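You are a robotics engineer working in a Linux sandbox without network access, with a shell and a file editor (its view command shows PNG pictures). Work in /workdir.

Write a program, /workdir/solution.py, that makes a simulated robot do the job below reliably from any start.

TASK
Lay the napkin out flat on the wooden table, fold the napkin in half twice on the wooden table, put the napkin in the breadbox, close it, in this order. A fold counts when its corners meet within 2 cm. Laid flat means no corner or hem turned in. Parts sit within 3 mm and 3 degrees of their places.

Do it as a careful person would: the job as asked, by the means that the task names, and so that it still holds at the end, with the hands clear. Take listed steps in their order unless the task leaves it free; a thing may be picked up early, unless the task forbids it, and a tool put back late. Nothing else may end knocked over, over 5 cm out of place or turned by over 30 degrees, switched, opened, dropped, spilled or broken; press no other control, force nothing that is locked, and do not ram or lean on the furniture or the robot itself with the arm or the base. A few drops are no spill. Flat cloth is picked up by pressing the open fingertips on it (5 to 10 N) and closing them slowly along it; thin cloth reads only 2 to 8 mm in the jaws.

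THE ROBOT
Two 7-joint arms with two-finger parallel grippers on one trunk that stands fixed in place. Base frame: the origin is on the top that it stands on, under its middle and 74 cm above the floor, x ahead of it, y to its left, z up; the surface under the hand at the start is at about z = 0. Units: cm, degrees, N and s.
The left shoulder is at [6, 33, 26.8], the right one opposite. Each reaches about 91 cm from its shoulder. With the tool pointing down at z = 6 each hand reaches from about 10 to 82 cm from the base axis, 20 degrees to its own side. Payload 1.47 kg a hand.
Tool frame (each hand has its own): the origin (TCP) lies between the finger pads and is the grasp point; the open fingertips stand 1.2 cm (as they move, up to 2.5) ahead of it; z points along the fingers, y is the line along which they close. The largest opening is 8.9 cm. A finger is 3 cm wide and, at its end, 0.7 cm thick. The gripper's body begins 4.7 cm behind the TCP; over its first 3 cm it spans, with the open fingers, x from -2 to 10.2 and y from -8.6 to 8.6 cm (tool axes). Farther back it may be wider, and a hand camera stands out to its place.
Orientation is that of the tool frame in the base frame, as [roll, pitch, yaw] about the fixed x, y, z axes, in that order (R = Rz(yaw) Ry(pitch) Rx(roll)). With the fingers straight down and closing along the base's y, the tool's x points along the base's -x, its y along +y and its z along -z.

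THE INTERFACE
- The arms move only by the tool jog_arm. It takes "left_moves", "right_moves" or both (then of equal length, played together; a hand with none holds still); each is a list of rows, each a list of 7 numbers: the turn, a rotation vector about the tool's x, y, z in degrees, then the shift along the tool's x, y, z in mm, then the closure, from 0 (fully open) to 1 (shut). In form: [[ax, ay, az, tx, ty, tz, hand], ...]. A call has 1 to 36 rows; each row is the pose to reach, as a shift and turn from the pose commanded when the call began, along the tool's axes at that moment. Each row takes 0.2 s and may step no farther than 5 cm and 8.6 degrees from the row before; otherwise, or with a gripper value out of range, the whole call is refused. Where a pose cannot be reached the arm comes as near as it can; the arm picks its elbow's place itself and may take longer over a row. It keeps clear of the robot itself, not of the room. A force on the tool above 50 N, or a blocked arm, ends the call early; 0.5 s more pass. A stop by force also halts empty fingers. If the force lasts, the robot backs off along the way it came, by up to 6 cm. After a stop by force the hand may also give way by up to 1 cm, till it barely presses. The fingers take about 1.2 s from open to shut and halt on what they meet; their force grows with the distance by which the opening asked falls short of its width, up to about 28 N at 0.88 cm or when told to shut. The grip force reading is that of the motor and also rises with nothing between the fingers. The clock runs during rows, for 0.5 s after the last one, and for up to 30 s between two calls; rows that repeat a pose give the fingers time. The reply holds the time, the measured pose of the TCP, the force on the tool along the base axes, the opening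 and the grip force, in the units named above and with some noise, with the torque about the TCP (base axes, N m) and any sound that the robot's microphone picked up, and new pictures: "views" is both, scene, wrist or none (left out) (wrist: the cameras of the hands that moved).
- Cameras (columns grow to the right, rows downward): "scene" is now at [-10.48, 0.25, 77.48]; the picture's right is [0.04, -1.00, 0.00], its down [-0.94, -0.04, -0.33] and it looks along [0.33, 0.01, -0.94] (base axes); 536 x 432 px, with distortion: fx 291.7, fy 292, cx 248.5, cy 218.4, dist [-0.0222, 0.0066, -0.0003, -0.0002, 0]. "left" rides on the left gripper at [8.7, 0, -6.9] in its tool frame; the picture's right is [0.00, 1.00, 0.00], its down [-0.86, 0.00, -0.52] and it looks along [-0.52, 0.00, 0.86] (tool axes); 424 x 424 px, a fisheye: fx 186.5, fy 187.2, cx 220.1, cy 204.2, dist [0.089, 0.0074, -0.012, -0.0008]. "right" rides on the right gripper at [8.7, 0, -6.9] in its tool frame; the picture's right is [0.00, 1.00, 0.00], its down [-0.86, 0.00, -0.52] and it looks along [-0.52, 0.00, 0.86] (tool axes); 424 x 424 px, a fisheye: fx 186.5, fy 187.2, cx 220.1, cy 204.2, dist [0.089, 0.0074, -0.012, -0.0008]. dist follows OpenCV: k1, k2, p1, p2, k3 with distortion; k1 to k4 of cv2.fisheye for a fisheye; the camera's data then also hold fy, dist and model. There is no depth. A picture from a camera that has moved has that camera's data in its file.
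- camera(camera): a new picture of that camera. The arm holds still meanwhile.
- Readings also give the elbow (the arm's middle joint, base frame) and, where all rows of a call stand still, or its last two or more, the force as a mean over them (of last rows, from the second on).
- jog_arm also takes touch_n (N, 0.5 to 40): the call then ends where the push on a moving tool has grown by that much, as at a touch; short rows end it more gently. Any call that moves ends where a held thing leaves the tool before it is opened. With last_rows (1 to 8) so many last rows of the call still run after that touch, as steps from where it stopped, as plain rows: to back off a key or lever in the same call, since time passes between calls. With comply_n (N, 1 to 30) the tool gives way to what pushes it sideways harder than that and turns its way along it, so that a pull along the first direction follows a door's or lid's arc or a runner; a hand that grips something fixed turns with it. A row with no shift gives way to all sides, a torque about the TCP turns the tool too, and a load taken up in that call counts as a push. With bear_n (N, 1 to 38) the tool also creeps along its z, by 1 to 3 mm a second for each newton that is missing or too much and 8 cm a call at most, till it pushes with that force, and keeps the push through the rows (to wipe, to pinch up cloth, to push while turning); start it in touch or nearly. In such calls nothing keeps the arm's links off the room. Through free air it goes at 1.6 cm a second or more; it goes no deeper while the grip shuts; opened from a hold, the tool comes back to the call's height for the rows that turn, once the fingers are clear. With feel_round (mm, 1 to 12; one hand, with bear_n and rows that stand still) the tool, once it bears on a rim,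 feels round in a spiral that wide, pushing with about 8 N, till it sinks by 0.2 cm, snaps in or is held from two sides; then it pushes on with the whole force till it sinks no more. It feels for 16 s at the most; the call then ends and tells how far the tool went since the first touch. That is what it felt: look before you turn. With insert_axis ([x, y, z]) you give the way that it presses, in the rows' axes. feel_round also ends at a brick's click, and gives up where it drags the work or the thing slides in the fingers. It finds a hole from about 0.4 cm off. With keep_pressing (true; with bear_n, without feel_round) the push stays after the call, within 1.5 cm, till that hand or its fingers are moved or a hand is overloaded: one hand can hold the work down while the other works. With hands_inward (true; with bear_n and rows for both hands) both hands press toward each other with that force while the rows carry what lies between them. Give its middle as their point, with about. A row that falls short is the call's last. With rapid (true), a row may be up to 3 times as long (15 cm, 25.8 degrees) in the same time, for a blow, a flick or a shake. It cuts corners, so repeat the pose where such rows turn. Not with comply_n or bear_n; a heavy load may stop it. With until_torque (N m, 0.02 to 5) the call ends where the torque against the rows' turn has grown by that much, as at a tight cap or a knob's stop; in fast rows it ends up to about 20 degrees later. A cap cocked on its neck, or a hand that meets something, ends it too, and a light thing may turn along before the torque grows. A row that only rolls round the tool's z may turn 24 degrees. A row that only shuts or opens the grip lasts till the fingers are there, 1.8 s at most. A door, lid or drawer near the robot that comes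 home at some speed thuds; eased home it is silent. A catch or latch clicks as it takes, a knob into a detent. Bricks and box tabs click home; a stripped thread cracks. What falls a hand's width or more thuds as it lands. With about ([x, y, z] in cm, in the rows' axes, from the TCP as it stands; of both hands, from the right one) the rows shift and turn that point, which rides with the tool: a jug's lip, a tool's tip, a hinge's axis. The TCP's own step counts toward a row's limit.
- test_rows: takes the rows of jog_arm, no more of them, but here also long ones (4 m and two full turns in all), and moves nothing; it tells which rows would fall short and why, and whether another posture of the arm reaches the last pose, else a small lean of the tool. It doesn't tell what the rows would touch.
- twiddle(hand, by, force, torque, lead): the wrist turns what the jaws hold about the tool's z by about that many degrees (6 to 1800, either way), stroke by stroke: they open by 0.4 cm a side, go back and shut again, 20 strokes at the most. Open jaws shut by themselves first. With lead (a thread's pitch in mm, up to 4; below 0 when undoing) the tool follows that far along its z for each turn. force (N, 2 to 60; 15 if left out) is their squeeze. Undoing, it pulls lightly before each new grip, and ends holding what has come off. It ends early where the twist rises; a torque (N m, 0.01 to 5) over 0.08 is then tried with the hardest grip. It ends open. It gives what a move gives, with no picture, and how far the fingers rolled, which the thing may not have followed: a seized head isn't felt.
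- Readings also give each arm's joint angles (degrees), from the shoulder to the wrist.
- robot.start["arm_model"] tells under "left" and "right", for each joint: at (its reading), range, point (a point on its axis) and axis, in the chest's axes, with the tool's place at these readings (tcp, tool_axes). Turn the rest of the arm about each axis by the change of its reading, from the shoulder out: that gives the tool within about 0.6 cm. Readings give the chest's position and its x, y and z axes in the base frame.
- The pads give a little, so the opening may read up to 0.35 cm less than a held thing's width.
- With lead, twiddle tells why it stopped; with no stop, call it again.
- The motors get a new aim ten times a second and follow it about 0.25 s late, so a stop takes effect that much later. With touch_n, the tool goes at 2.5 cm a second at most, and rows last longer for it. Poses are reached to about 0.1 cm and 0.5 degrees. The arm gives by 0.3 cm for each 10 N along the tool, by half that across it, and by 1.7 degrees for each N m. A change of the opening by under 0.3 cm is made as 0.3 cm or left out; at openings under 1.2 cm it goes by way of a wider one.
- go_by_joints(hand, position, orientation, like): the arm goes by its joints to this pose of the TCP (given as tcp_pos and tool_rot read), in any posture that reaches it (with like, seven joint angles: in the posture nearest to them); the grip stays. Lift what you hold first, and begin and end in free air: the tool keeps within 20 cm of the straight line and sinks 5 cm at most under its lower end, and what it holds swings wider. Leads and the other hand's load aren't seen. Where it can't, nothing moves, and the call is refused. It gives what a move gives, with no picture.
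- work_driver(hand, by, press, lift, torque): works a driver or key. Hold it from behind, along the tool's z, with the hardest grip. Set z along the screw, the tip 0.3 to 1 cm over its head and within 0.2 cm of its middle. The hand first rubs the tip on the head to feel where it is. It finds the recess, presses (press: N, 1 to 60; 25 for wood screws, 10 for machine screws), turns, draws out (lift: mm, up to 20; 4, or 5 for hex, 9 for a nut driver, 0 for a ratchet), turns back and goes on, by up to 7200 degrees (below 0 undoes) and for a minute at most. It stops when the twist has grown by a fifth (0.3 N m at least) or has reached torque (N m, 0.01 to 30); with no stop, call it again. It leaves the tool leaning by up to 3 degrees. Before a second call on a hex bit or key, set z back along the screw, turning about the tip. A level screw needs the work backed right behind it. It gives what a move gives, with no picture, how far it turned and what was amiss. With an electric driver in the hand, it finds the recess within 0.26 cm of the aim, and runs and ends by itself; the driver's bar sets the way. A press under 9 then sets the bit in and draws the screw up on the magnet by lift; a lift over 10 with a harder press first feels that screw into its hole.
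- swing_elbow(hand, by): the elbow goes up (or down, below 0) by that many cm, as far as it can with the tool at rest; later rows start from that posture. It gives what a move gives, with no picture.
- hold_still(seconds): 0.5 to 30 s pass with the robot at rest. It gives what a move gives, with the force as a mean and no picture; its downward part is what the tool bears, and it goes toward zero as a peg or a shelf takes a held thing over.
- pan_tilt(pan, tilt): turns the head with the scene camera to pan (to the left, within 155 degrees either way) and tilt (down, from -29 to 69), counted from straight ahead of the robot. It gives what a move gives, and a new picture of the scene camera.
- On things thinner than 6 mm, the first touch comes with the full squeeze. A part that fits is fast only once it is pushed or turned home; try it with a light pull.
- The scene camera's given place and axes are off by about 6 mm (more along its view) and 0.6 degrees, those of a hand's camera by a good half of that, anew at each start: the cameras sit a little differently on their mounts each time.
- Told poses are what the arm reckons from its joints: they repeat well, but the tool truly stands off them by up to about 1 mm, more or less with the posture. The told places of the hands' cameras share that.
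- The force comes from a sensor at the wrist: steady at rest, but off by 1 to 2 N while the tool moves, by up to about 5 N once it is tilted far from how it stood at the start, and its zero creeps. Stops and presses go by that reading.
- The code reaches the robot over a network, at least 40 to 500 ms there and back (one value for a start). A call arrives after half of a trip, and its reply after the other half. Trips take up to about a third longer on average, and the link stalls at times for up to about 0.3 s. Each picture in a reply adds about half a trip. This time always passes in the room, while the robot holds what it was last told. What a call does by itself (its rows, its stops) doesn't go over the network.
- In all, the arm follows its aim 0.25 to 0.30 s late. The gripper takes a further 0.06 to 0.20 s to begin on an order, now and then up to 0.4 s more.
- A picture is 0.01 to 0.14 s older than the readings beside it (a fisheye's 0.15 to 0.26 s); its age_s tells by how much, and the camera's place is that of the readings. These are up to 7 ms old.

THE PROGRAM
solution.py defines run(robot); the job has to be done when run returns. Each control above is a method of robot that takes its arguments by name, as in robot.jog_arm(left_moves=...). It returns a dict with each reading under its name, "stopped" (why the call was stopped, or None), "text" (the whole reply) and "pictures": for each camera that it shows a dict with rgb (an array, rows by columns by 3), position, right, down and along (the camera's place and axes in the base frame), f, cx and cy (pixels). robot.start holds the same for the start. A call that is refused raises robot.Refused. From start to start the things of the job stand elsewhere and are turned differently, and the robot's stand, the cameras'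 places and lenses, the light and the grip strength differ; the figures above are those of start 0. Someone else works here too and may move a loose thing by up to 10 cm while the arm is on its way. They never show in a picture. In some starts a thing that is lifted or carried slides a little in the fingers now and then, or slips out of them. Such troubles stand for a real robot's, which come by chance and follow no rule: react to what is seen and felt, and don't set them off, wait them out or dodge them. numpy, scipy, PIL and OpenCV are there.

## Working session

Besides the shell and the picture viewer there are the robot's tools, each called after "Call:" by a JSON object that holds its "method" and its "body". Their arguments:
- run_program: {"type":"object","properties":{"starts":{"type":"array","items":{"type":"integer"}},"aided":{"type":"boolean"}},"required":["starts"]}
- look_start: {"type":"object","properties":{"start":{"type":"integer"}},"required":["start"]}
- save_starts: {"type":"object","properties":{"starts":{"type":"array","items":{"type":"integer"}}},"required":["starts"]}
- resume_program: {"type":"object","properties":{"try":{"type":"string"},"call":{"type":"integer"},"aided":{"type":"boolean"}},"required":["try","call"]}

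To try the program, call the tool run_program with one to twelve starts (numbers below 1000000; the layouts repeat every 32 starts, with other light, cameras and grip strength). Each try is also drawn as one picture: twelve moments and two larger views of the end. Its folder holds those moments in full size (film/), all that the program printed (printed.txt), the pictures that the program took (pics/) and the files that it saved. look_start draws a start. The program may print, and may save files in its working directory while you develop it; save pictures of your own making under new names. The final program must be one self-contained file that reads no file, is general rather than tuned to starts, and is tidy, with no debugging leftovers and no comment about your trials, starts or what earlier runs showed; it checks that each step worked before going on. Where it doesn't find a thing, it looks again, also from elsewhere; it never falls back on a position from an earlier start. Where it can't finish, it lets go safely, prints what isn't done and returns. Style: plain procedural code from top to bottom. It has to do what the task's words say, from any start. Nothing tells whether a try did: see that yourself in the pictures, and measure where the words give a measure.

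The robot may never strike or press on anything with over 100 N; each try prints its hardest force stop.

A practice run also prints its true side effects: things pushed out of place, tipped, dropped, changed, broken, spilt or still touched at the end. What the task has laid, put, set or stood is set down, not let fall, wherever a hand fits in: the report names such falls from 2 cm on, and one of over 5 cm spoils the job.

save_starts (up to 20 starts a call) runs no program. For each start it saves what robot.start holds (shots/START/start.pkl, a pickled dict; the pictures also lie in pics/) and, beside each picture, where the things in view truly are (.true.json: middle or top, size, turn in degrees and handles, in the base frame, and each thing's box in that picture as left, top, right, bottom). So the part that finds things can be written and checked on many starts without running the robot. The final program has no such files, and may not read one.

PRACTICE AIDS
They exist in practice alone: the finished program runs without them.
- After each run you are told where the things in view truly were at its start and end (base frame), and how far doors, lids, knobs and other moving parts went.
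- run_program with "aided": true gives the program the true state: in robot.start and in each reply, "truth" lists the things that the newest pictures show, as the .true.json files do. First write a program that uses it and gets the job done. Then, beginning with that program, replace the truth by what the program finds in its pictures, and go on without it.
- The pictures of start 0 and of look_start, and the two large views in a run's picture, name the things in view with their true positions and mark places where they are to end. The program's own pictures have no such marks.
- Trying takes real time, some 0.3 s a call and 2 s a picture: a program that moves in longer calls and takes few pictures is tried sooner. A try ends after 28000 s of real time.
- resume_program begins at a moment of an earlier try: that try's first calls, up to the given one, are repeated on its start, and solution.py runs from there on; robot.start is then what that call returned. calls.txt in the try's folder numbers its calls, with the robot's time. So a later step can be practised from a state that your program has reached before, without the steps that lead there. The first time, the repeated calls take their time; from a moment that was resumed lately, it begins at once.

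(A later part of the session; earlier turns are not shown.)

```bash
cd /workdir/dev; cat main.py
```

```text
CLOTH, NEAR = 33.6, 23.0
TAIL, RIDGE = 1.2, 3.7
BITE = TAIL + RIDGE


SIDES = (("left", 1), ("right", -1))


class Trouble(Exception):
    pass


def at(q, z):
    return np.r_[q[:2], z, q[3:]]


def off(q, xy, dz=0.0):
    return q + np.r_[xy, dz, 0, 0, 0]


def width(h):
    return S["last"][h + "_grip_width"]


def picture(h, tag):
    pic = corrected(note(S["robot"].camera(camera=h))["pictures"][h], S["mount"][h])
    keep(pic, tag)
    return pic


def go(h, pose, grip=None):
    """Through free air to the pose; by the joints if the elbow has wandered or the turn is long."""
    joints = S["last"][h + "_joint angles"]
    if abs(joints[2]) > 40 or abs(joints[4]) > 50 or abs(twist(h, pose, pose[3]) - twist(h, S[h], S[h][3])) > 150:
        swing(h, pose)
    grips = None if grip is None else {h: grip}
    if move({h: [pose, pose]}, 4.5, 8.3, curved=True, grips=grips)["stopped"] or np.linalg.norm(S[h][:3] - pose[:3]) > 1.5:
        swing(h, pose)
        if np.linalg.norm(S[h][:3] - pose[:3]) > 1.5:
            raise Trouble(f"the {h} hand can't get to {pose[:3].round()}")
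        move({h: pose}, grips=grips)


def rise(z=14):
    """Lifts the low hands; the right one first comes out from under the left arm."""
    if S["right"][1] > 26:
        move({"right": at(off(S["right"], [3, 22 - S["right"][1]]), max(S["right"][2], 8))})
    low = {h: at(S[h], z) for h in HANDS if S[h][2] < z - 3}
    if low:
        move(low)


def park_right():
    pose = P([32, S["box"][1] - 4], 20, -45)
    if np.abs(S["right"] - pose).max() > 1.5:
        go("right", pose, 0)


def zone():
    """The free stretch of table between the box and the lid."""
    half = lambda q: SIDE / 2 * np.abs(unit(q[2])).sum()
    return S["box"][1] + half(S["box"]), S["lid"][1] - half(S["lid"])


def update_things(view):
    for name, top in (("box", RIM), ("lid", PLATE)):
        if np.linalg.norm(view["eye"][:2] - S[name][:2]) < 48:
            score, place = find_square(view, top, S[name])
            if score > 0.27:
                if np.linalg.norm(place[:2] - S[name][:2]) > 2:
                    log("   MOVED", name, S[name].round(1), place.round(1), round(score, 2))
                S[name] = place


def look(tag, xy=None, z=27, cam=0):
    rise()
    park_right()
    go("left", P([37, zone()[0] + 20] if xy is None else xy, z, cam), 0)
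    view = top_view(picture("left", tag), 0.4)
    show(tag); nap()
    return view


def survey_table():
    S["mount"] = {}
    move({"left": shifted("left", dz=0.2), "right": P([36, -16], 28, 150)}, grips={"left": 0, "right": 0})
    swing("right", P([34, -26], 24, -20))
    swing("left", P([40, 2], 30, 0))
    for h in HANDS:
        pic = snap(h, "mount")
        error, quality = mount_error(pic)
        log("mount", h, error.round(2), round(quality, 2))
        S["mount"][h] = error if quality > 0.25 else np.zeros(3)
    for y in (2, 50, 25, 65, -15):
        go("left", P([40, y], 30, 0))
        view = top_view(picture("left", "zone"), 0)
        for near in ([40, y - 16], [40, y + 6]):
            place = find_square(view, 3, find_square(view, 3, near)[1])[1]
            name = "lid" if find_knob(view, place, 7)[0] > 0.3 else "box"
            score, place = find_square(view, PLATE if name == "lid" else RIM, place)
            log("  square", name, round(score, 2), place.round(1))
            if score > 0.35 and name not in S:
                S[name] = place
        if "edge" not in S and "box" in S and far_edge(view, S["box"][1] + 17, S["box"][1] + 42):
            S["edge"] = far_edge(view, S["box"][1] + 17, S["box"][1] + 42) - 0.8
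        if cloth_mask(view).any():
            S["seen"] = outline(cloth_mask(view)).mean(0)
        if all(k in S for k in ("box", "lid", "edge")):
            log("  table", S["box"], S["lid"], S["edge"]); lid_truth()
            return True
    return False


def over(xy):
    """Where the left hand best looks down on a place from."""
    out = np.asarray(xy) - BASE["left"]
    if xy[1] > 42 and xy[0] < 28:
        return BASE["left"] + unit(min(angle(out), 85) - 5) * max(31, np.linalg.norm(out)), 22, min(angle(out), 85) + 65
    return np.array([np.clip(xy[0], 36, 45), max(xy[1], -20)]), 27, 0


def find_napkin(tag):
    """The rim of the napkin, from a view that shows as much of it as can be had."""
    best = None
    for place in (S.pop("seen", None), None, np.array([12.0, 58.0]), np.array([34.0, -10.0]), np.array([40.0, 55.0])):
        for _ in range(2):
            view = look(tag, *(() if place is None else over(place)))
            update_things(view)
            mask = cloth_mask(view)
            if mask.sum() * RES**2 < 25:
                break
            rim = survey(view, mask)
            if best is None or rim["seen"].mean() > best["seen"].mean():
                best = rim
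            if rim["seen"].mean() > 0.93:
                return rim
            place = (rim["rim"].min(0) + rim["rim"].max(0)) / 2
        if best is not None:
            return best
    raise Trouble("the napkin is not in sight")


def surface(xy):
    """Height of what lies under a fingertip here, or None where a finger can't press."""
    for name, inner, top in (("box", SIDE / 2 - 3, 0.6), ("lid", SIDE / 2 + 1, PLATE)):
        d = np.abs(np.array([unit(S[name][2]), unit(S[name][2] + 90)]) @ (xy - S[name][:2])).max()
        if d < inner:
            return None if name == "lid" and d < 5 else top
        if name == "box" and d < SIDE / 2 + 2:
            return None
    return None if xy[0] > S["edge"] + 0.3 else 0.0


def can_pinch(h, tip, out):
    xy = tip - BITE * unit(out)
    heights = [surface(xy), surface(tip - unit(out) * TAIL)]
    clear = np.linalg.norm(xy) > 14 and (np.linalg.norm(xy - BASE["right"]) > 20 if h == "left" else xy[1] < 27)
    return None not in heights and heights[0] == heights[1] and 19.5 < np.linalg.norm(xy - BASE[h]) < 73 and clear


def hold(h, xy, z, cam):
    """Like air, within the wrist's range; a hand leans away from its own base when close to it, the right one also from the left arm."""
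    roll = twist(h, S[h], S[h][3]) + wrap(twist(h, xy, cam) - twist(h, S[h], S[h][3]))
    out = xy - BASE[h]
    pose = air(h, xy, z, angle(out) + np.clip(roll, -166, 166))
    pose[4:] += unit(angle(out)) * 2.4 * max(0, NEAR - np.hypot(np.linalg.norm(out), z - 3))
    if h == "right" and xy[0] < 36:
        pose[5] = min(pose[5], -np.clip(xy[1] - 26, 0, 10))
    return pose


def reach_down(spots, opening, rolls=None):
    """Brings each hand just over its spot, given with its camera's bearing; it leans only so that both fingertips stay level."""
    poses, close = {}, len(spots) == 2 and np.linalg.norm(spots["left"][0] - spots["right"][0]) < 16
    for h, (xy, cam) in spots.items():
        out = xy - BASE[h]
        lean = air(h, xy, 3, cam)[4:] + out / np.linalg.norm(out) * 2.4 * max(0, NEAR - np.linalg.norm(out))
        share = lean @ unit(cam) / (np.linalg.norm(lean) + 1e-9)
        poses[h] = P(xy, (surface(xy) or 0) + 3.2, cam, unit(cam) * (np.linalg.norm(lean) * share / max(share**2, 0.4) + 8 * (close and h == "left")) + (rolls[h] if rolls else 0))
    if len(spots) == 2 or "left" in spots:
        rise(11)
    for h in HANDS:
        if h in poses:
            go(h, at(poses[h], 11), closure(opening))
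    move({h: at(q, 7.5) for h, q in poses.items()})
    move(poses, 1.0, touch_n=10)
    if any(np.linalg.norm(S[h][:3] - q[:3]) > 1.2 for h, q in poses.items()):
        show("short", *poses)
        raise Trouble("a hand could not get down to the napkin")


def press(hands, force, half):
    """Presses the fingertips down, half apart from the middle, and rolls each hand until both of its fingers bear."""
    rest, roll = S["last"], dict.fromkeys(hands, 0.0)
    for rows in (6, 3, 3, 3, 3):
        r = play({h: [S[h] + np.r_[0, 0, 0, 0, roll[h] * unit(S[h][3] + 90)]] * rows for h in hands}, bear_n=force)
        shares = {}
        for h in hands:
            f, m = (np.subtract(r[h + key], rest[h + key]) for key in ("_force", "_moment"))
            shares[h] = (100 * np.array([-m[1], m[0]]) - 2.3 * f[:2]) @ unit(S[h][3] + 90) / max(f[2], 3) / half
            roll[h] = -2.8 / half * np.clip(shares[h], -1, 1)
        log("     press", *(f"{h} {shares[h]:.2f} z {S[h][2]:.2f}" for h in hands))
        if max(map(abs, shares.values())) < 0.45:
            break


def pinch(tips, ridge=RIDGE, tail=TAIL, force=8, step=0.0):
    """tips: for each hand, a tip of the cloth, the bearing in which it points, and the bearing of the hand's camera. The outer finger presses on the tip and draws it to the inner one."""
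    reach_down({h: (xy - unit(out) * (tail + ridge / 2), cam) for h, (xy, out, cam) in tips.items()}, ridge, {h: unit(tips[h][1]) * np.degrees(step / ridge) for h in tips})
    press(tips, force, ridge / 2 + 0.35)
    widths = list(np.linspace(ridge, 0, 9)[1:]) + [0]
    play({h: [off(S[h], -unit(tips[h][1]) * (ridge - w) * 0.45) for w in widths] for h in tips}, grips={h: [closure(w) for w in widths] for h in tips}, bear_n=force)
    show("pinch", *tips)
    S["out"].update({h: tips[h][1] - S[h][3] for h in tips})
    if any(width(h) < 0.1 for h in tips):
        nap()
        raise Trouble("a pinch came up empty")


def outward(h):
    """The bearing of the tip that this hand holds."""
    return S[h][3] + S["out"][h]


def peek(tag, hands=HANDS):
    if S.get("peek"):
        for h in hands:
            picture(h, tag + h[0])
        t = nap()
        if t:
            k = np.array(t["own_corners"])
            for h in HANDS:
                if S["grip"][h] > 0.97:
                    d = np.linalg.norm(k - (S[h][:3] + 2.5 * rotation(S[h])[:, 2]), axis=1)
                    log("     tail", tag, h, "corner", d.argmin(), np.sort(d)[:2].round(1), "width", width(h))


def carry(goals, step=4.0, **kw):
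    r = move(goals, step, **kw)
    if (r["stopped"] and "touch_n" not in kw) or any(width(h) < 0.05 for h in goals):
        show("lost", *goals)
        raise Trouble("the napkin was lost or a hand was stopped")


def let_go(hands, opening=3.0):
    play({h: [S[h]] for h in hands}, grips={h: closure(opening) for h in hands})


def unpinch(hands, opening=RIDGE + 1.2, force=4):
    """The pinch in reverse: presses the fingertips down and draws the ridge flat."""
    play({h: [S[h]] * 5 for h in hands}, bear_n=force)
    widths = [0] + list(np.linspace(0, opening, 9)[1:]) + [opening]
    play({h: [off(S[h], unit(outward(h)) * w * 0.47) for w in widths] for h in hands}, grips={h: [closure(w) for w in widths] for h in hands}, bear_n=force)
    show("unpinched", *hands)
    move({h: shifted(h, dz=9) for h in hands}, step=2.5)


def stroke(outs):
    """Pins the cloth with one finger and strokes it flat with the other."""
    widths = [0.4] * 5 + list(np.linspace(0.4, 6.4, 8)[1:]) + [6.4]
    play({h: [off(S[h], unit(outs[h]) * (w - 0.4) * 0.5) for w in widths] for h in outs}, grips={h: [closure(w) for w in widths] for h in outs}, bear_n=3)
    move({h: shifted(h, dz=5) for h in outs}, step=2.5)
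    if S.get("peek"):
        picture("right", "s"); picture("left", "s"); nap()


def recover():
    """Sets down whatever is still held and opens the hands."""
    held = [h for h in HANDS if S["grip"][h] > 0.97 and width(h) > 0.1]
    if any(S[h][2] > 7 for h in held):
        h = held[0]
        let_go([other for other in HANDS if other != h])
        if h == "left":
            move({"right": shifted("right", dy=-8, dz=max(0, 14 - S["right"][2]))})
            park_right()
            draw_in()
        else:
            move({"left": shifted("left", dy=8, dz=max(0, 14 - S["left"][2]))})
            go("left", P([42, zone()[0] + 52], 24, 0))
            y, cam = zone()[0] + 14, S[h][3]
            move({h: [air(h, [S["edge"] + dx, y], z, cam) for dx, z in ((-14, 42), (3, 38), (3, 26), (-8, 15), (-36, 4.5))]})
    elif held and max(S[h][2] for h in held) < 3.6:
        unpinch(held)
    let_go(HANDS)


def cam_for(h, tip, out):
    """The camera's bearing for a pinch: the one that keeps it ahead of the hands in the carry, if the wrist allows."""
    cam = out - 90 * dict(SIDES)[h]
    return cam if abs(twist(h, tip, cam)) < 150 else cam + 180


def lift(z):
    """The left hand's way up with what it holds, clear of its own shoulder."""
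    q = S["left"]
    out = q[:2] - BASE["left"]
    return [at(q, min(q[2] + 10, z)), air("left", BASE["left"] + unit(angle(out)) * np.clip(np.linalg.norm(out), 34, 45), z, q[3])]


def draw_in():
    """Hangs what the left hand holds over the table's far edge and draws it in, so that its lowest corner comes to lie free."""
    h, y0 = "left", zone()[0]
    start, end = np.array([S["edge"] + 4, y0 + 36]), np.array([S["edge"] - 37, y0 + 5.5])
    carry({h: lift(47) + [air(h, start, 45, 10)]}, 4.5, curved=True)
    carry({h: [air(h, start + (end - start) * t, z, 10 - 50 * t) for t, z in ((0, 28), (0.25, 17), (0.6, 9), (1, 4.5))]}, 4)
    S["used"] = S["used"][:1] + [end]


def drape(tip, out):
    pinch({"left": (tip, out, cam_for("left", tip, out))}, 4.6); peek("p", ["left"])
    S["used"] = [tip]
    draw_in()
    let_go(["left"])


def abreast(mid, z, line, gap, cams):
    """Both hands on a line of this bearing from the right one to the left one."""
    return {h: hold(h, mid + side * unit(line) * gap / 2, z, cams[h]) + np.r_[0, 0, 0, 0, unit(cams[h]) * 9 * (gap < 16 and h == "left")] for h, side in (("left", 1), ("right", -1))}


def together(*stages):
    return {h: [s[h] for s in stages] for h in HANDS}


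def span():
    """The middle between the hands, the bearing from the right one to the left one, and their distance."""
    d = S["left"][:2] - S["right"][:2]
    return S["right"][:2] + d / 2, angle(d), np.linalg.norm(d)


def middle():
    """Where the napkin is laid out: along the far edge, with all its corners in reach."""
    return np.array([S["edge"] - 17.8, max(zone()[0] + 20, min(33, 33 - 1.6 * (S["edge"] - 54.3)))])


def spread(side, skews, widest=0.0):
    """Hangs the napkin between the hands, draws it taut up to the widest gap, and lays it out: toward the far edge (side 1) or from over it (side -1). skews: the bearings of the held tips from the held edge's outer side."""
    mid, line, gap = span()
    turns = {h: wrap(90 - 90 * side + side * s * skews[h] - outward(h)) for h, s in SIDES}
    cams = {h: S[h][3] for h in HANDS}
    stage = lambda xy, z, t, slack=0.4: abreast(np.array(xy), z, line + (90 - line) * t, gap - slack, {h: cams[h] + turns[h] * t for h in HANDS})
    centre = middle()
    centre[1] = max(centre[1], zone()[0] + 5 + max(gap, widest) / 2)
    first = mid + 10 * side * unit(line + 90)
    first[0] = np.clip(first[0], 28, 46)
    high = np.array([S["edge"] - (24 if side > 0 else 12), centre[1]])
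    carry(together(stage(mid, 7, 0), stage(first, 23, 0.5), stage(high, 35, 1)), 3)
    if widest > gap + 1:
        r = move(stage(high, 35, 1, gap - widest), 0.25, touch_n=2.5)
        log("   stretch", round(gap, 1), "to", round(span()[2], 1), "of", round(widest, 1), bool(r["stopped"])); show("taut", *HANDS)
< truncated lines 353-397 >
...: yaw, "sides": sides, "short": short, "area": area, "dent": dent}


def lies_open(r):
    return r["sides"].min() > CLOTH - 0.9 and r["area"] > 0.975 * CLOTH**2


def lies_well(r):
    """Whether the hands can get at it for the first fold."""
    return abs(r["yaw"]) < 20 and all(can_pinch(h, r["corners"][45 * s], 45 * s + r["yaw"]) for h, s in SIDES)


def assign(a, b):
    """The ways in which the two hands can take these two tips, each with the side to which the edge from a to b then faces."""
    for (right, left), side in (((a, b), 1), ((b, a), -1)):
        line = angle(left[0] - right[0])
        if -20 < line < 160 and can_pinch("right", *right) and can_pinch("left", *left):
            yield {"right": right, "left": left}, side, abs(line - 90)


def best_hem(sv):
    """The best hem on the rim that the two hands can take: its score, their tips with the bearings for the pinches, the side to which it faces, and its length."""
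    o, n = sv["rim"], len(sv["rim"])
    ends = tips(sv, 35)
    best = (0, None, 0, 0)
    for a in ends:
        for b in ends:
            i, j = a["i"], b["i"]
            run = np.arange(i, i + (j - i) % n) % n
            length, chord = 0.2 * len(run), np.linalg.norm(o[j] - o[i])
            if not 23 < chord < 35.5 or length > min(chord / 0.86, 38):
                continue
            share = sv["hem"][run[10:-10]].mean()
            score, grips = share - 0.04 * abs(chord - 33), []
            for t, way in ((a, 1), (b, -1)):
                along = angle(o[(t["i"] + 40 * way) % n] - o[(t["i"] + 8 * way) % n])
                diagonal = along + 180 + way * 45
                tip = corner_near(o, t["at"] + 0.5 * unit(diagonal), diagonal)
                short = 2.0 if tip is None else (tip - t["at"]) @ unit(diagonal)
                square = abs(short - 0.5) < 0.6 and t["bend"] < 105
                score += min(t["runs"][way > 0], 8) / 60 - 0.1 * np.clip(short - 0.8, 0, 1.5)
                grips.append((tip, along + 180 + way * (90 - S["skew"])) if square else (t["at"] - 0.3 * unit(t["out"]), t["out"]))
            log("   hem?", o[i].round(1), o[j].round(1), round(chord, 1), round(share, 2), round(score, 2))
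            for pair, side, turn in assign(*grips):
                merit = score - 0.0007 * turn - 0.1 * (side == S.get("side"))
                if share > 0.6 and merit > best[0]:
                    best = (merit, pair, side, chord)
    return best


def long_way(sv):
    """The two ends of a napkin that lies drawn out along its diagonal, one of them a little way along a hem, so that the two flaps between them are unlike."""
    o, n = sv["rim"], len(sv["rim"])
    far = np.linalg.norm(o[::3, None] - o[::3], axis=2)
    if far.max() < 36:
        return None
    ends = [3 * i for i in np.unravel_index(far.argmax(), far.shape)]
    options = []
    for i, j in (ends, ends[::-1]):
        for way in (1, -1):
            run = min((hem_from(sv, j, way) - j) * way % n, 45)
            k = (j + way * run) % n
            axis = angle(o[k] - o[i])
            out = axis if run < 25 else axis + wrap(sv["heading"][(k - 8 * way) % n] - 90 - axis) * 0.7
            for pair, _, _ in assign((o[i] + 0.3 * unit(axis), axis + 180), (o[k] - 0.3 * unit(out), out)):
                options.append((run + 15 * (np.linalg.norm(o[j] - S["used"][-1]) > 15), pair))
    return max(options, key=lambda t: t[0])[1] if options else None


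def best_tip(sv):
    """The place to hang the napkin from, a free corner if there is one, and its bearing."""
    o = sv["rim"]
    centre = o.mean(0)
    options = [(t["at"], t["out"], min(t["bend"], 90) / 10 + np.minimum(t["runs"], 7).sum()) for t in tips(sv, 40)]
    options += [(o[i], sv["heading"][i] - 90, -10) for i in range(0, len(o), 10)]
    options += [(p + unit(out) * BITE, out, -30) for p in (centre + o[::20]) / 2 for out in (0, 90)]
    merit = lambda t: t[2] + 0.5 * np.linalg.norm(t[0] - centre) + (1.5 if centre[0] < 24 else 0) * (t[0][0] - centre[0]) - 2 * max(0, 22 - np.linalg.norm(t[0] - BITE * unit(t[1]) - BASE["left"])) - 12 * sum(np.linalg.norm(t[0] - q) < 8 for q in S["used"])
    options = [t for t in options if can_pinch("left", t[0], t[1])]
    if not options:
        raise Trouble("no part of the napkin can be reached")
    return max(options, key=merit)[:2]


def press_out(r, curled):
    """Strokes pleated corners of the open napkin flat."""
    picks = {"right": next((c for c in (-135, -45) if c in curled), None), "left": next((c for c in (45, 135) if c in curled), None)}
    outs = {h: c + r["yaw"] for h, c in picks.items() if c is not None}
    spots = {h: r["corners"][picks[h]] - unit(outs[h]) * (r["short"][picks[h]] + 3.6) for h in outs}
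    reach_down({h: (spots[h], cam_for(h, spots[h], outs[h])) for h in outs}, 0.4)
    stroke(outs)


def take(pair):
    pinch({h: (*grip, cam_for(h, *grip)) for h, grip in pair.items()}); peek("p", ["left"])


def lay_flat():
    """Works the napkin open until it lies flat, and gives its rectangle."""
    last, before = None, 0
    while S["rounds"] > 0 and time.time() - S["t0"] < S["real"]:
        S["rounds"] -= 1
        try:
            if zone()[1] < middle()[1] + 20 and (last or zone()[1] - zone()[0] < 46):
                push_lid_aside()
            sv = find_napkin("u%02d" % (ROUNDS - S["rounds"]))
            r = rectangle(sv["rim"])
            curled = [out for out, short in r["short"].items() if short > 1.15]
            if lies_open(r) and lies_well(r) and not curled and r["dent"] < 1.2:
                return r
            merit, hem, side, chord = best_hem(sv)
            ends = long_way(sv) if last == "drape" else None
            if lies_open(r) and lies_well(r) and curled and last != "press":
                log("-> press", curled)
                last = "press"
                press_out(r, curled)
            elif hem and r["area"] > 340 and (last or r["area"] > 450) and merit > (0.62 if ends else 0.5) and (last != "spread" or r["area"] > min(before + 40, 950)):
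                log("-> spread", round(merit, 2), side, hem)
                last, before, S["side"] = "spread", r["area"], side
                take(hem)
                spread(side, dict.fromkeys(HANDS, S["skew"]), (chord < 32) * (CLOTH - 2 * BITE * unit(S["skew"])[1]))
            elif ends:
                log("-> long way", ends)
                last, S["side"] = "long", 0
                take(ends)
                spread(-1, dict.fromkeys(HANDS, 90), min(span()[2] + 5, 38))
            else:
                tip, out = best_tip(sv)
                log("-> drape", tip.round(1), round(out))
                last = "drape"
                drape(tip, out)
        except Trouble as e:
            log("   TROUBLE:", e)
            before = 0
            try:
                recover()
            except Trouble:
                let_go(HANDS)
    raise Trouble("the napkin would not lie flat")


def folded(tag, xy, z):
    return rectangle(outline(cloth_mask(look(tag, xy, z))))


def over_middle(r, cams, insets, ridge):
    """Presses the open fingers astride the middles of the left and right sides."""
    ends = {h: (r["corners"][45 * s] + r["corners"][135 * s]) / 2 for h, s in SIDES}
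    line = angle(ends["left"] - ends["right"])
    spots = {h: ends[h] - unit(line) * s * insets[h] for h, s in SIDES}
    log("   spots", spots, round(line, 1))
    reach_down({h: (spots[h], line + cams[h]) for h in HANDS}, ridge)
    press(HANDS, 8, ridge / 2 + 0.35)


def close_on(ridge, rows=10, force=8):
    widths = list(np.linspace(ridge, 0, rows + 1)[1:]) + [0] * max(1, 7 - rows)
    play({h: [S[h]] * len(widths) for h in HANDS}, grips={h: [closure(w) for w in widths] for h in HANDS}, bear_n=force)
    show("ridge", *HANDS)


def take_middle(r, cams, insets, ridge):
    over_middle(r, cams, insets, ridge)
    close_on(ridge)
    if any(width(h) < 0.1 for h in HANDS):
        raise Trouble("a pinch came up empty")


def held_line(pull=0.1):
    """Gives a function for the two hands' poses as they carry a line between them: its middle, height and bearing, and the hands' lean."""
    (_, line, gap), cams = span(), {h: S[h][3] for h in HANDS}
    return lambda xy, z, to, lean=(0, 0), pull=pull: {h: q + np.r_[0, 0, 0, 0, lean] for h, q in abreast(np.asarray(xy, float), z, to, gap + pull, {h: cams[h] + to - line for h in HANDS}).items()}


def leave(way):
    """Lets go of a crease and draws the hands off it this way."""
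    let_go(HANDS, 2.0)
    move({h: [off(S[h], 2.5 * unit(way), 1.2), off(S[h], 4 * unit(way), 8) * [1, 1, 1, 1, 0.5, 0.5]] for h in HANDS}, 2)


def fold_once(r):
    """Lifts the napkin by its middle line and trails it down with the halves together, the crease to the right."""
    take_middle(r, {"left": 0, "right": 0}, {"left": 1.6, "right": 1.6}, 5.2); peek("Ap")
    (mid, line, _), stage = span(), held_line()
    x, y = S["edge"] - 18, zone()[0] + 8
    carry(together(stage(mid, 19, line), stage([x, y + 21], 20, line / 2), stage([x, y + 23], 20, 0), stage([x, y + 23], 20, 0)), 2.5)
    show("hang", *HANDS); peek("Ah", ["left"])
    carry(together(*[stage([x, y + s], z, 0, (0, -lean)) for s, z, lean in ((22, 17.3, 0), (19.5, 15.8, 0), (15, 14.6, 2), (10, 10.8, 8), (5, 6.3, 13), (0, 3.7, 16))]), 2)
    show("down", *HANDS); peek("Ad", ["left"])
    leave(-90)
    return folded("Aend", [x - 2, y + 8], 24)


def fold_again(r):
    """Lifts the strip by its middle and draws it in over the table's far edge, which combs the four layers together."""
    take_middle(r, {"left": 0, "right": 180}, {"left": 2.0, "right": 1.3}, S.get("ridge2", 7.0)); peek("Bp")
    (mid, line, _), stage = span(), held_line()
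    x, y = S["edge"], zone()[0] + 14
    carry(together(stage(mid, 19, line), stage([x + 3, y], 20, 90), stage([x + 3, y], 20, 90)), 2.5)
    show("hang", *HANDS); peek("Bh", ["left"])
    carry(together(*[stage([x + s, y], z, 90, (-lean, 0)) for s, z, lean in ((3, 9, 0), (-1, 6.5, 0), (-8, 4.6, 12), (-20, 3.9, 22))]), 2)
    show("down", *HANDS); peek("Bd", ["left"])
    leave(180)
    return folded("Bend", [x - 16, y], 18)


def stow(r):
    """Takes the folded napkin by the middle of its last fold and draws it into the box over the far rim."""
    h, box, ahead = "right", S["box"][:2], unit(S["box"][2])
    tip, out = (r["corners"][135] + r["corners"][-135]) / 2, 180 + r["yaw"]
    move({"left": P([40, zone()[0] + 40], 22, 0)})
    pinch({h: (tip, out, out + 90)}, 4.4, -0.6, step=0.4); peek("Cp", [h])
    q, cam = S[h], S["box"][2] - 90
    carry({h: [off(q, [1, 0], 5), off(q, [7, 0], 14), off(q, [10, -3], 20), air(h, box + 14.5 * ahead, 23, cam)]}, 2.5); peek("Ch", [h])
    carry({h: [air(h, box + s * ahead, z, cam) for s, z in ((14.5, 19), (12, 15), (6, 11.5), (-1, 7.5), (-6, 4.4), (-6, 4.4))]}, 2)
    show("down", h); peek("Cd", [h])
    let_go([h], 3.5)
    move({h: shifted(h, dz=12)}, 2.5)
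    go(h, P([36, box[1] - 24], 24, -45), 0)
    go("left", P(box - [4, 0], 19, 0), 0)
    pic = picture("left", "stowed"); nap(); lid_truth()
    return rectangle(outline(cloth_mask(top_view(pic, 1.0))))


def measure(name, z):
    """The top of the box or lid as fit_square gives it, seen from straight above."""
    for _ in range(3):
        spot = S[name][:2] - [4, 0]
        go("left", P(spot, z + 14, 0), 0)
        pic = picture("left", name)
        score, place = find_square(top_view(pic, 0), z, S[name])
        fit = fit_square(pic, place[:2], place[2], z) if score > 0.25 else None
        log("   measure", name, round(score, 2), place.round(1), None if fit is None else fit.round(2)); lid_truth()
        if score > 0.25:
            S[name] = place if fit is None else fit[:3]
        if fit is not None and np.linalg.norm(fit[:2] - [4, 0] - spot) < 2.5:
            return fit
    raise Trouble(f"the {name} can't be made out")


def take_lid():
    """Grips the lid's knob, and gives the height of the lid's underside."""
    fit = measure("lid", S.get("lid z", PLATE))
    pose = P(fit[:2] - KNOB * np.radians(fit[4:]) / 2, fit[3] + KNOB - 0.2, fit[2])
    move({"left": at(pose, pose[2] + 4.5)}, grips={"left": closure(6.5)})
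    if move({"left": pose}, 1.0, touch_n=5)["stopped"]:
        raise Trouble("the hand met something over the lid")
    play({"left": [S["left"]] * 2}, grips={"left": 1})
    show("knob", "left")
    if not 2.6 < width("left") < 3.7:
        raise Trouble("the knob was missed")
    return fit[3] - PLATE


def push_lid_aside():
    """Slides the lid to the left, to make room for the napkin."""
    rise()
    park_right()
    take_lid()
    shift = np.array([0, middle()[1] + 22 - zone()[1]])
    move({"left": off(S["left"], shift)}, 2.5)
    let_go(["left"], 6.5)
    S["lid"][:2] += shift
    rise()


def close_box():
    box = measure("box", RIM)
    take_lid()
    h, low = "left", S["left"][2]
    above = P(box[:2], low + RIM + 0.8, box[2])
    beside = off(at(above, low + 0.8), [0, SIDE + 2.5])
    carry({h: [at(S[h], low + 0.8), beside, at(beside, above[2]), above, above]}, 3)
    for _ in range(3):
        fit = fit_square(picture(h, "held"), S[h][:2], S[h][3], S[h][2] - low + PLATE)
        log("   held", None if fit is None else fit.round(2), S[h].round(2)); lid_truth()
        if fit is None:
            break
        miss = box[:3] - fit[:3]
        if np.linalg.norm(miss[:2]) < 0.06 and abs(miss[2]) < 0.4:
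            break
        goal = S[h] + [miss[0], miss[1], 0, miss[2], 0, 0]
        carry({h: [goal, goal]})
    move({h: at(S[h], low + RIM - 1.2)}, 0.3, touch_n=3)
    show("touch", h); picture(h, "touch"); lid_truth()
    q = S[h]
    play({h: [q + [0.2 * unit(a)[0], 0.2 * unit(a)[1], 0, 0.6 * unit(2 * a)[1], 0, 0] for a in range(0, 720, 45)] + [q]}, bear_n=4)
    show("wiggled", h); picture(h, "touch"); lid_truth()
    let_go([h], 6.5)
    move({h: shifted(h, dz=6)})
    S["lid"] = box[:3].copy()
    lid = measure("lid", RIM + 0.6)
    log("   seat", (lid - box).round(2))


ROUNDS = 12


def pairs():
    k = np.array(S["truth"]["napkin"]["own_corners"])
    return np.sort(np.linalg.norm(k[:, None] - k, axis=2)[np.triu_indices(4, 1)])


def run(robot):
    begin(robot)
    k = int(abs(robot.start["left_tcp_pos"][0] * 100 + robot.start["right_tcp_pos"][1] * 100))
    S.update(rounds=ROUNDS, real=1500, t0=time.time(), used=[], peek=True, out={}, skew=(45, 62)[k % 2], mode2=k // 2 % 2)
    log("variant", S["skew"], S["mode2"])
    if not survey_table():
        print("not found")
        return
    while S["rounds"] > 0 and time.time() - S["t0"] < S["real"]:
        try:
            r = fold_once(lay_flat())
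            if pairs()[1] > 3:
                continue
            r = fold_again(r)
            if pairs()[5] < 6:
                stow(r)
            return
        except Trouble as e:
            log("   TROUBLE:", e)
            recover()
            look("last")
```

```bash
cd /workdir/dev; cat base.py
```

```text
import time
import numpy as np
import cv2
from scipy.spatial.transform import Rotation as Rot

S = {}
np.set_printoptions(suppress=True, linewidth=200)


def log(*a):
    with open("log.txt", "a") as f:
        print(*a, file=f)

HANDS = ("left", "right")
BASE = {"left": np.array([6.0, 33.0]), "right": np.array([6.0, -33.0])}


def unit(deg):
    return np.array([np.cos(np.radians(deg)), np.sin(np.radians(deg))])


def angle(v):
    return float(np.degrees(np.arctan2(v[1], v[0])))


def wrap(a, period=360.0):
    return (a + period / 2) % period - period / 2


def rotation(pose):
    """pose = [x, y, z, cam, tx, ty]: cam is the bearing of the hand's camera from the fingers, (tx, ty) the lean of the hand's top in degrees."""
    lean = Rot.from_rotvec([-pose[5], pose[4], 0.0], degrees=True)
    return (lean * Rot.from_euler("z", pose[3], degrees=True)).as_matrix() @ np.diag([1.0, -1.0, -1.0])


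def P(xy, z, cam, lean=(0.0, 0.0)):
    return np.array([xy[0], xy[1], z, cam, lean[0], lean[1]], float)


def twist(h, xy, cam):
    return wrap(cam - angle(np.asarray(xy[:2]) - BASE[h]))


def note(r):
    S["n"] = S.get("n", -1) + 1
    if "time_s" in r:
        S["last"] = r
    for h in HANDS:
        if h + "_tcp_pos" in r:
            p = np.array(r[h + "_tcp_pos"], float)
            R = Rot.from_euler("xyz", r[h + "_tool_rot"], degrees=True).as_matrix()
            up = -R[:, 2]
            lean = up[:2] / (np.linalg.norm(up[:2]) + 1e-9) * np.degrees(np.arccos(np.clip(up[2], -1, 1)))
            cam = angle(Rot.from_rotvec([lean[1], -lean[0], 0.0], degrees=True).apply(R[:, 0]))
            tw = twist(h, p, cam)
            roll = r[h + "_joint angles"][6] * (1 if h == "left" else -1)
            S[h] = P(p, p[2], angle(p[:2] - BASE[h]) + roll + wrap(tw - roll), lean)
    if "truth" in r:
        tr = r["truth"]
        for t in (tr["things"] if isinstance(tr, dict) else tr):
            S.setdefault("truth", {})[t["name"]] = t
    return r


def begin(robot):
    S["robot"] = robot
    note(robot.start)
    S["grip"] = {h: float(np.clip(1 - robot.start[h + "_grip_width"] / 8.9, 0, 1)) if robot.start[h + "_grip_force"] < 10 else 1.0 for h in HANDS}


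def rows_for(h, poses, grips):
    p0, R0 = S[h][:3], rotation(S[h])
    return [[*map(float, Rot.from_matrix(R0.T @ rotation(q)).as_rotvec(degrees=True)), *map(float, R0.T @ (q[:3] - p0) * 10), float(g)] for q, g in zip(poses, grips)]


def play(paths, grips=None, views="none", **kw):
    n = len(next(iter(paths.values())))
    grips = grips or {}
    for i in range(0, n, 36):
        args = {}
        for h, poses in paths.items():
            g = np.broadcast_to(grips.get(h, S["grip"][h]), n)[i:i + 36]
            args[h + "_moves"] = rows_for(h, poses[i:i + 36], g)
            S["grip"][h] = float(g[-1])
        r = note(S["robot"].jog_arm(**args, views=views if i + 36 >= n else "none", **kw))
        if r["stopped"]:
            if "touch_n" not in kw:
                log("   STOPPED:", r["stopped"], *((h, S[h].round(0), r[h + "_elbow"], r[h + "_joint angles"]) for h in paths))
            break
    for h in paths:
        e = np.linalg.norm(S[h][:3] - paths[h][-1][:3])
        if e > 0.6 and not r["stopped"] and "bear_n" not in kw:
            log("   SHORT", h, e, paths[h][-1].round(1), S[h].round(1), [l for l in r["text"].split("\n") if not l.startswith(("left_", "right_", "chest", "head", "time"))])
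    return r


def between(h, a, b, t, curved):
    q = a + (b - a) * t
    if curved:
        u, v = a[:2] - BASE[h], b[:2] - BASE[h]
        q[:2] = BASE[h] + unit(angle(u) * (1 - t) + angle(v) * t) * (np.linalg.norm(u) * (1 - t) + np.linalg.norm(v) * t)
    return q


def off_the_wall(h, q):
    """Leans the hand away from its base where the elbow would else swing back to the wall behind the table."""
    out = q[:2] - BASE[h]
    more = np.arange(0.0, 40.0)
    c, s = unit(-q[4:] @ unit(angle(out)) - more)
    wr, wz = np.linalg.norm(out) - 24.7 * s - 7.6 * c, q[2] + 24.7 * c - 7.6 * s - 26.8
    d = np.clip(np.hypot(wr, wz), 14, 64.5)
    elbow = 29.8 * np.sin(np.arctan2(wr, wz) - np.arccos((29.8**2 + d * d - 35.1**2) / (2 * 29.8 * d)))
    behind = elbow * max(0.1, unit(max(0, abs(angle(out)) - 25))[0])
    return q + np.r_[0, 0, 0, 0, unit(angle(out)) * np.interp(S.get("edge", 60) - 75, np.maximum.accumulate(behind), more)]


def route(goals, step=4.0, turn=7.5, curved=False):
    """Rows through each hand's poses, played together, none longer than step or turning more than turn."""
    goals = {h: (g if isinstance(g, list) else [g]) for h, g in goals.items()}
    paths = {h: [S[h]] for h in goals}
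    for k in range(max(len(g) for g in goals.values())):
        fine = {}
        for h, g in goals.items():
            q = g[min(k, len(g) - 1)].copy()
            q[3] = angle(q[:2] - BASE[h]) + twist(h, q, q[3])
            fine[h] = np.array([paths[h][-1]] + [off_the_wall(h, between(h, paths[h][-1], q, t, curved)) for t in np.arange(1, 21) / 20])
        steps = np.diff(list(fine.values()), axis=1)
        cost = np.maximum(np.linalg.norm(steps[..., :3], axis=2) / step, np.linalg.norm(steps[..., 3:], axis=2) / turn).max(0)
        cost = np.r_[0, np.cumsum(cost + 1e-6)]
        for h in goals:
            paths[h] += [np.array([np.interp(c, cost, col) for col in fine[h].T]) for c in np.linspace(0, cost[-1], int(cost[-1]) + 2)[1:]]
    return {h: p[1:] for h, p in paths.items()}


def move(goals, step=4.0, turn=7.5, curved=False, **kw):
    return play(route(goals, step, turn, curved), **kw)


def shifted(h, dx=0.0, dy=0.0, dz=0.0):
    return S[h] + [dx, dy, dz, 0, 0, 0]


def closure(width):
    return float(np.clip(1 - width / 8.9, 0, 1))


def show(tag, *hands):
    r = S["last"]
    log(f"[{tag}] call={S['n']} t={r.get('time_s')} real={time.time() - S.setdefault('t0', time.time()):.0f}")
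    for h in hands:
        log("    ", h, S[h].round(1), *(f"{k}={r.get(h + '_' + k)}" for k in ("force", "moment", "grip_width", "elbow")))


def nap():
    t = S.get("truth", {}).get("napkin")
    if t:
        k = np.array(t["own_corners"])
        d = np.linalg.norm(k[:, None] - k, axis=2)[np.triu_indices(4, 1)]
        log("     napkin", t["own_corners"], t["lies_open"], t["top_z"], "apart", np.sort(d).round(1))
    return t


def lid_truth():
    for name in ("breadbox", "breadbox lid"):
        t = S.get("truth", {}).get(name)
        if t:
            log("     true", name, t.get("centre"), t.get("yaw"), t.get("tilt"), t.get("foot_top_z"))


def snap(cam, tag="pic"):
    pic = note(S["robot"].camera(camera=cam))["pictures"][cam]
    keep(pic, tag)
    return pic


def keep(pic, tag):
    import pickle
    pickle.dump({"pic": pic, "truth": S.get("truth"), "hands": {h: S[h] for h in HANDS}, "S": {k: S[k] for k in ("mount", "box", "lid", "edge") if k in S}}, open(f"k{S['n']:03d}_{tag}.pkl", "wb"))


def air(h, xy, z, cam):
    """A pose that leans toward the arm's base as far as its reach needs."""
    out = np.asarray(xy[:2], float) - BASE[h]
    r = np.linalg.norm(out)
    for t in range(0, 85):
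        c, s = unit(t)
        if np.hypot(r - 24.7 * s - 7.6 * c, z + 24.7 * c - 7.6 * s - 26.8) < 61:
            break
    return P(xy, z, cam, -out / r * t)


def posture(h, pose):
    """Joint angles near the pose with the elbow straight up."""
    out = pose[:2] - BASE[h]
    r = np.linalg.norm(out)
    t = -pose[4:] @ out / r
    c, s = unit(t)
    wr, wz = r - 24.7 * s - 7.6 * c, pose[2] + 24.7 * c - 7.6 * s - 26.8
    d = np.clip(np.hypot(wr, wz), 14, 64.5)
    j4 = 202.9 - np.degrees(np.arccos((29.8**2 + 35.1**2 - d * d) / (2 * 29.8 * 35.1)))
    j2 = np.degrees(np.arctan2(wr, wz) - np.arccos((29.8**2 + d * d - 35.1**2) / (2 * 29.8 * d))) - 10.2
    side = -1 if h == "left" else 1
    return [float(a) for a in (side * angle(out), j2, 0, j4, 0, 180 - j4 - j2 + t, -side * twist(h, pose, pose[3]))]


def swing(h, pose):
    try:
        r = note(S["robot"].go_by_joints(hand=h, position=[float(a) for a in pose[:3]], orientation=[float(a) for a in Rot.from_matrix(rotation(pose)).as_euler("xyz", degrees=True)], like=posture(h, pose)))
        if r["stopped"]:
            log("   swing stopped", r["stopped"])
    except S["robot"].Refused as e:
        log("   swing refused", h, pose.round(1), e)
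        move({h: pose})
```

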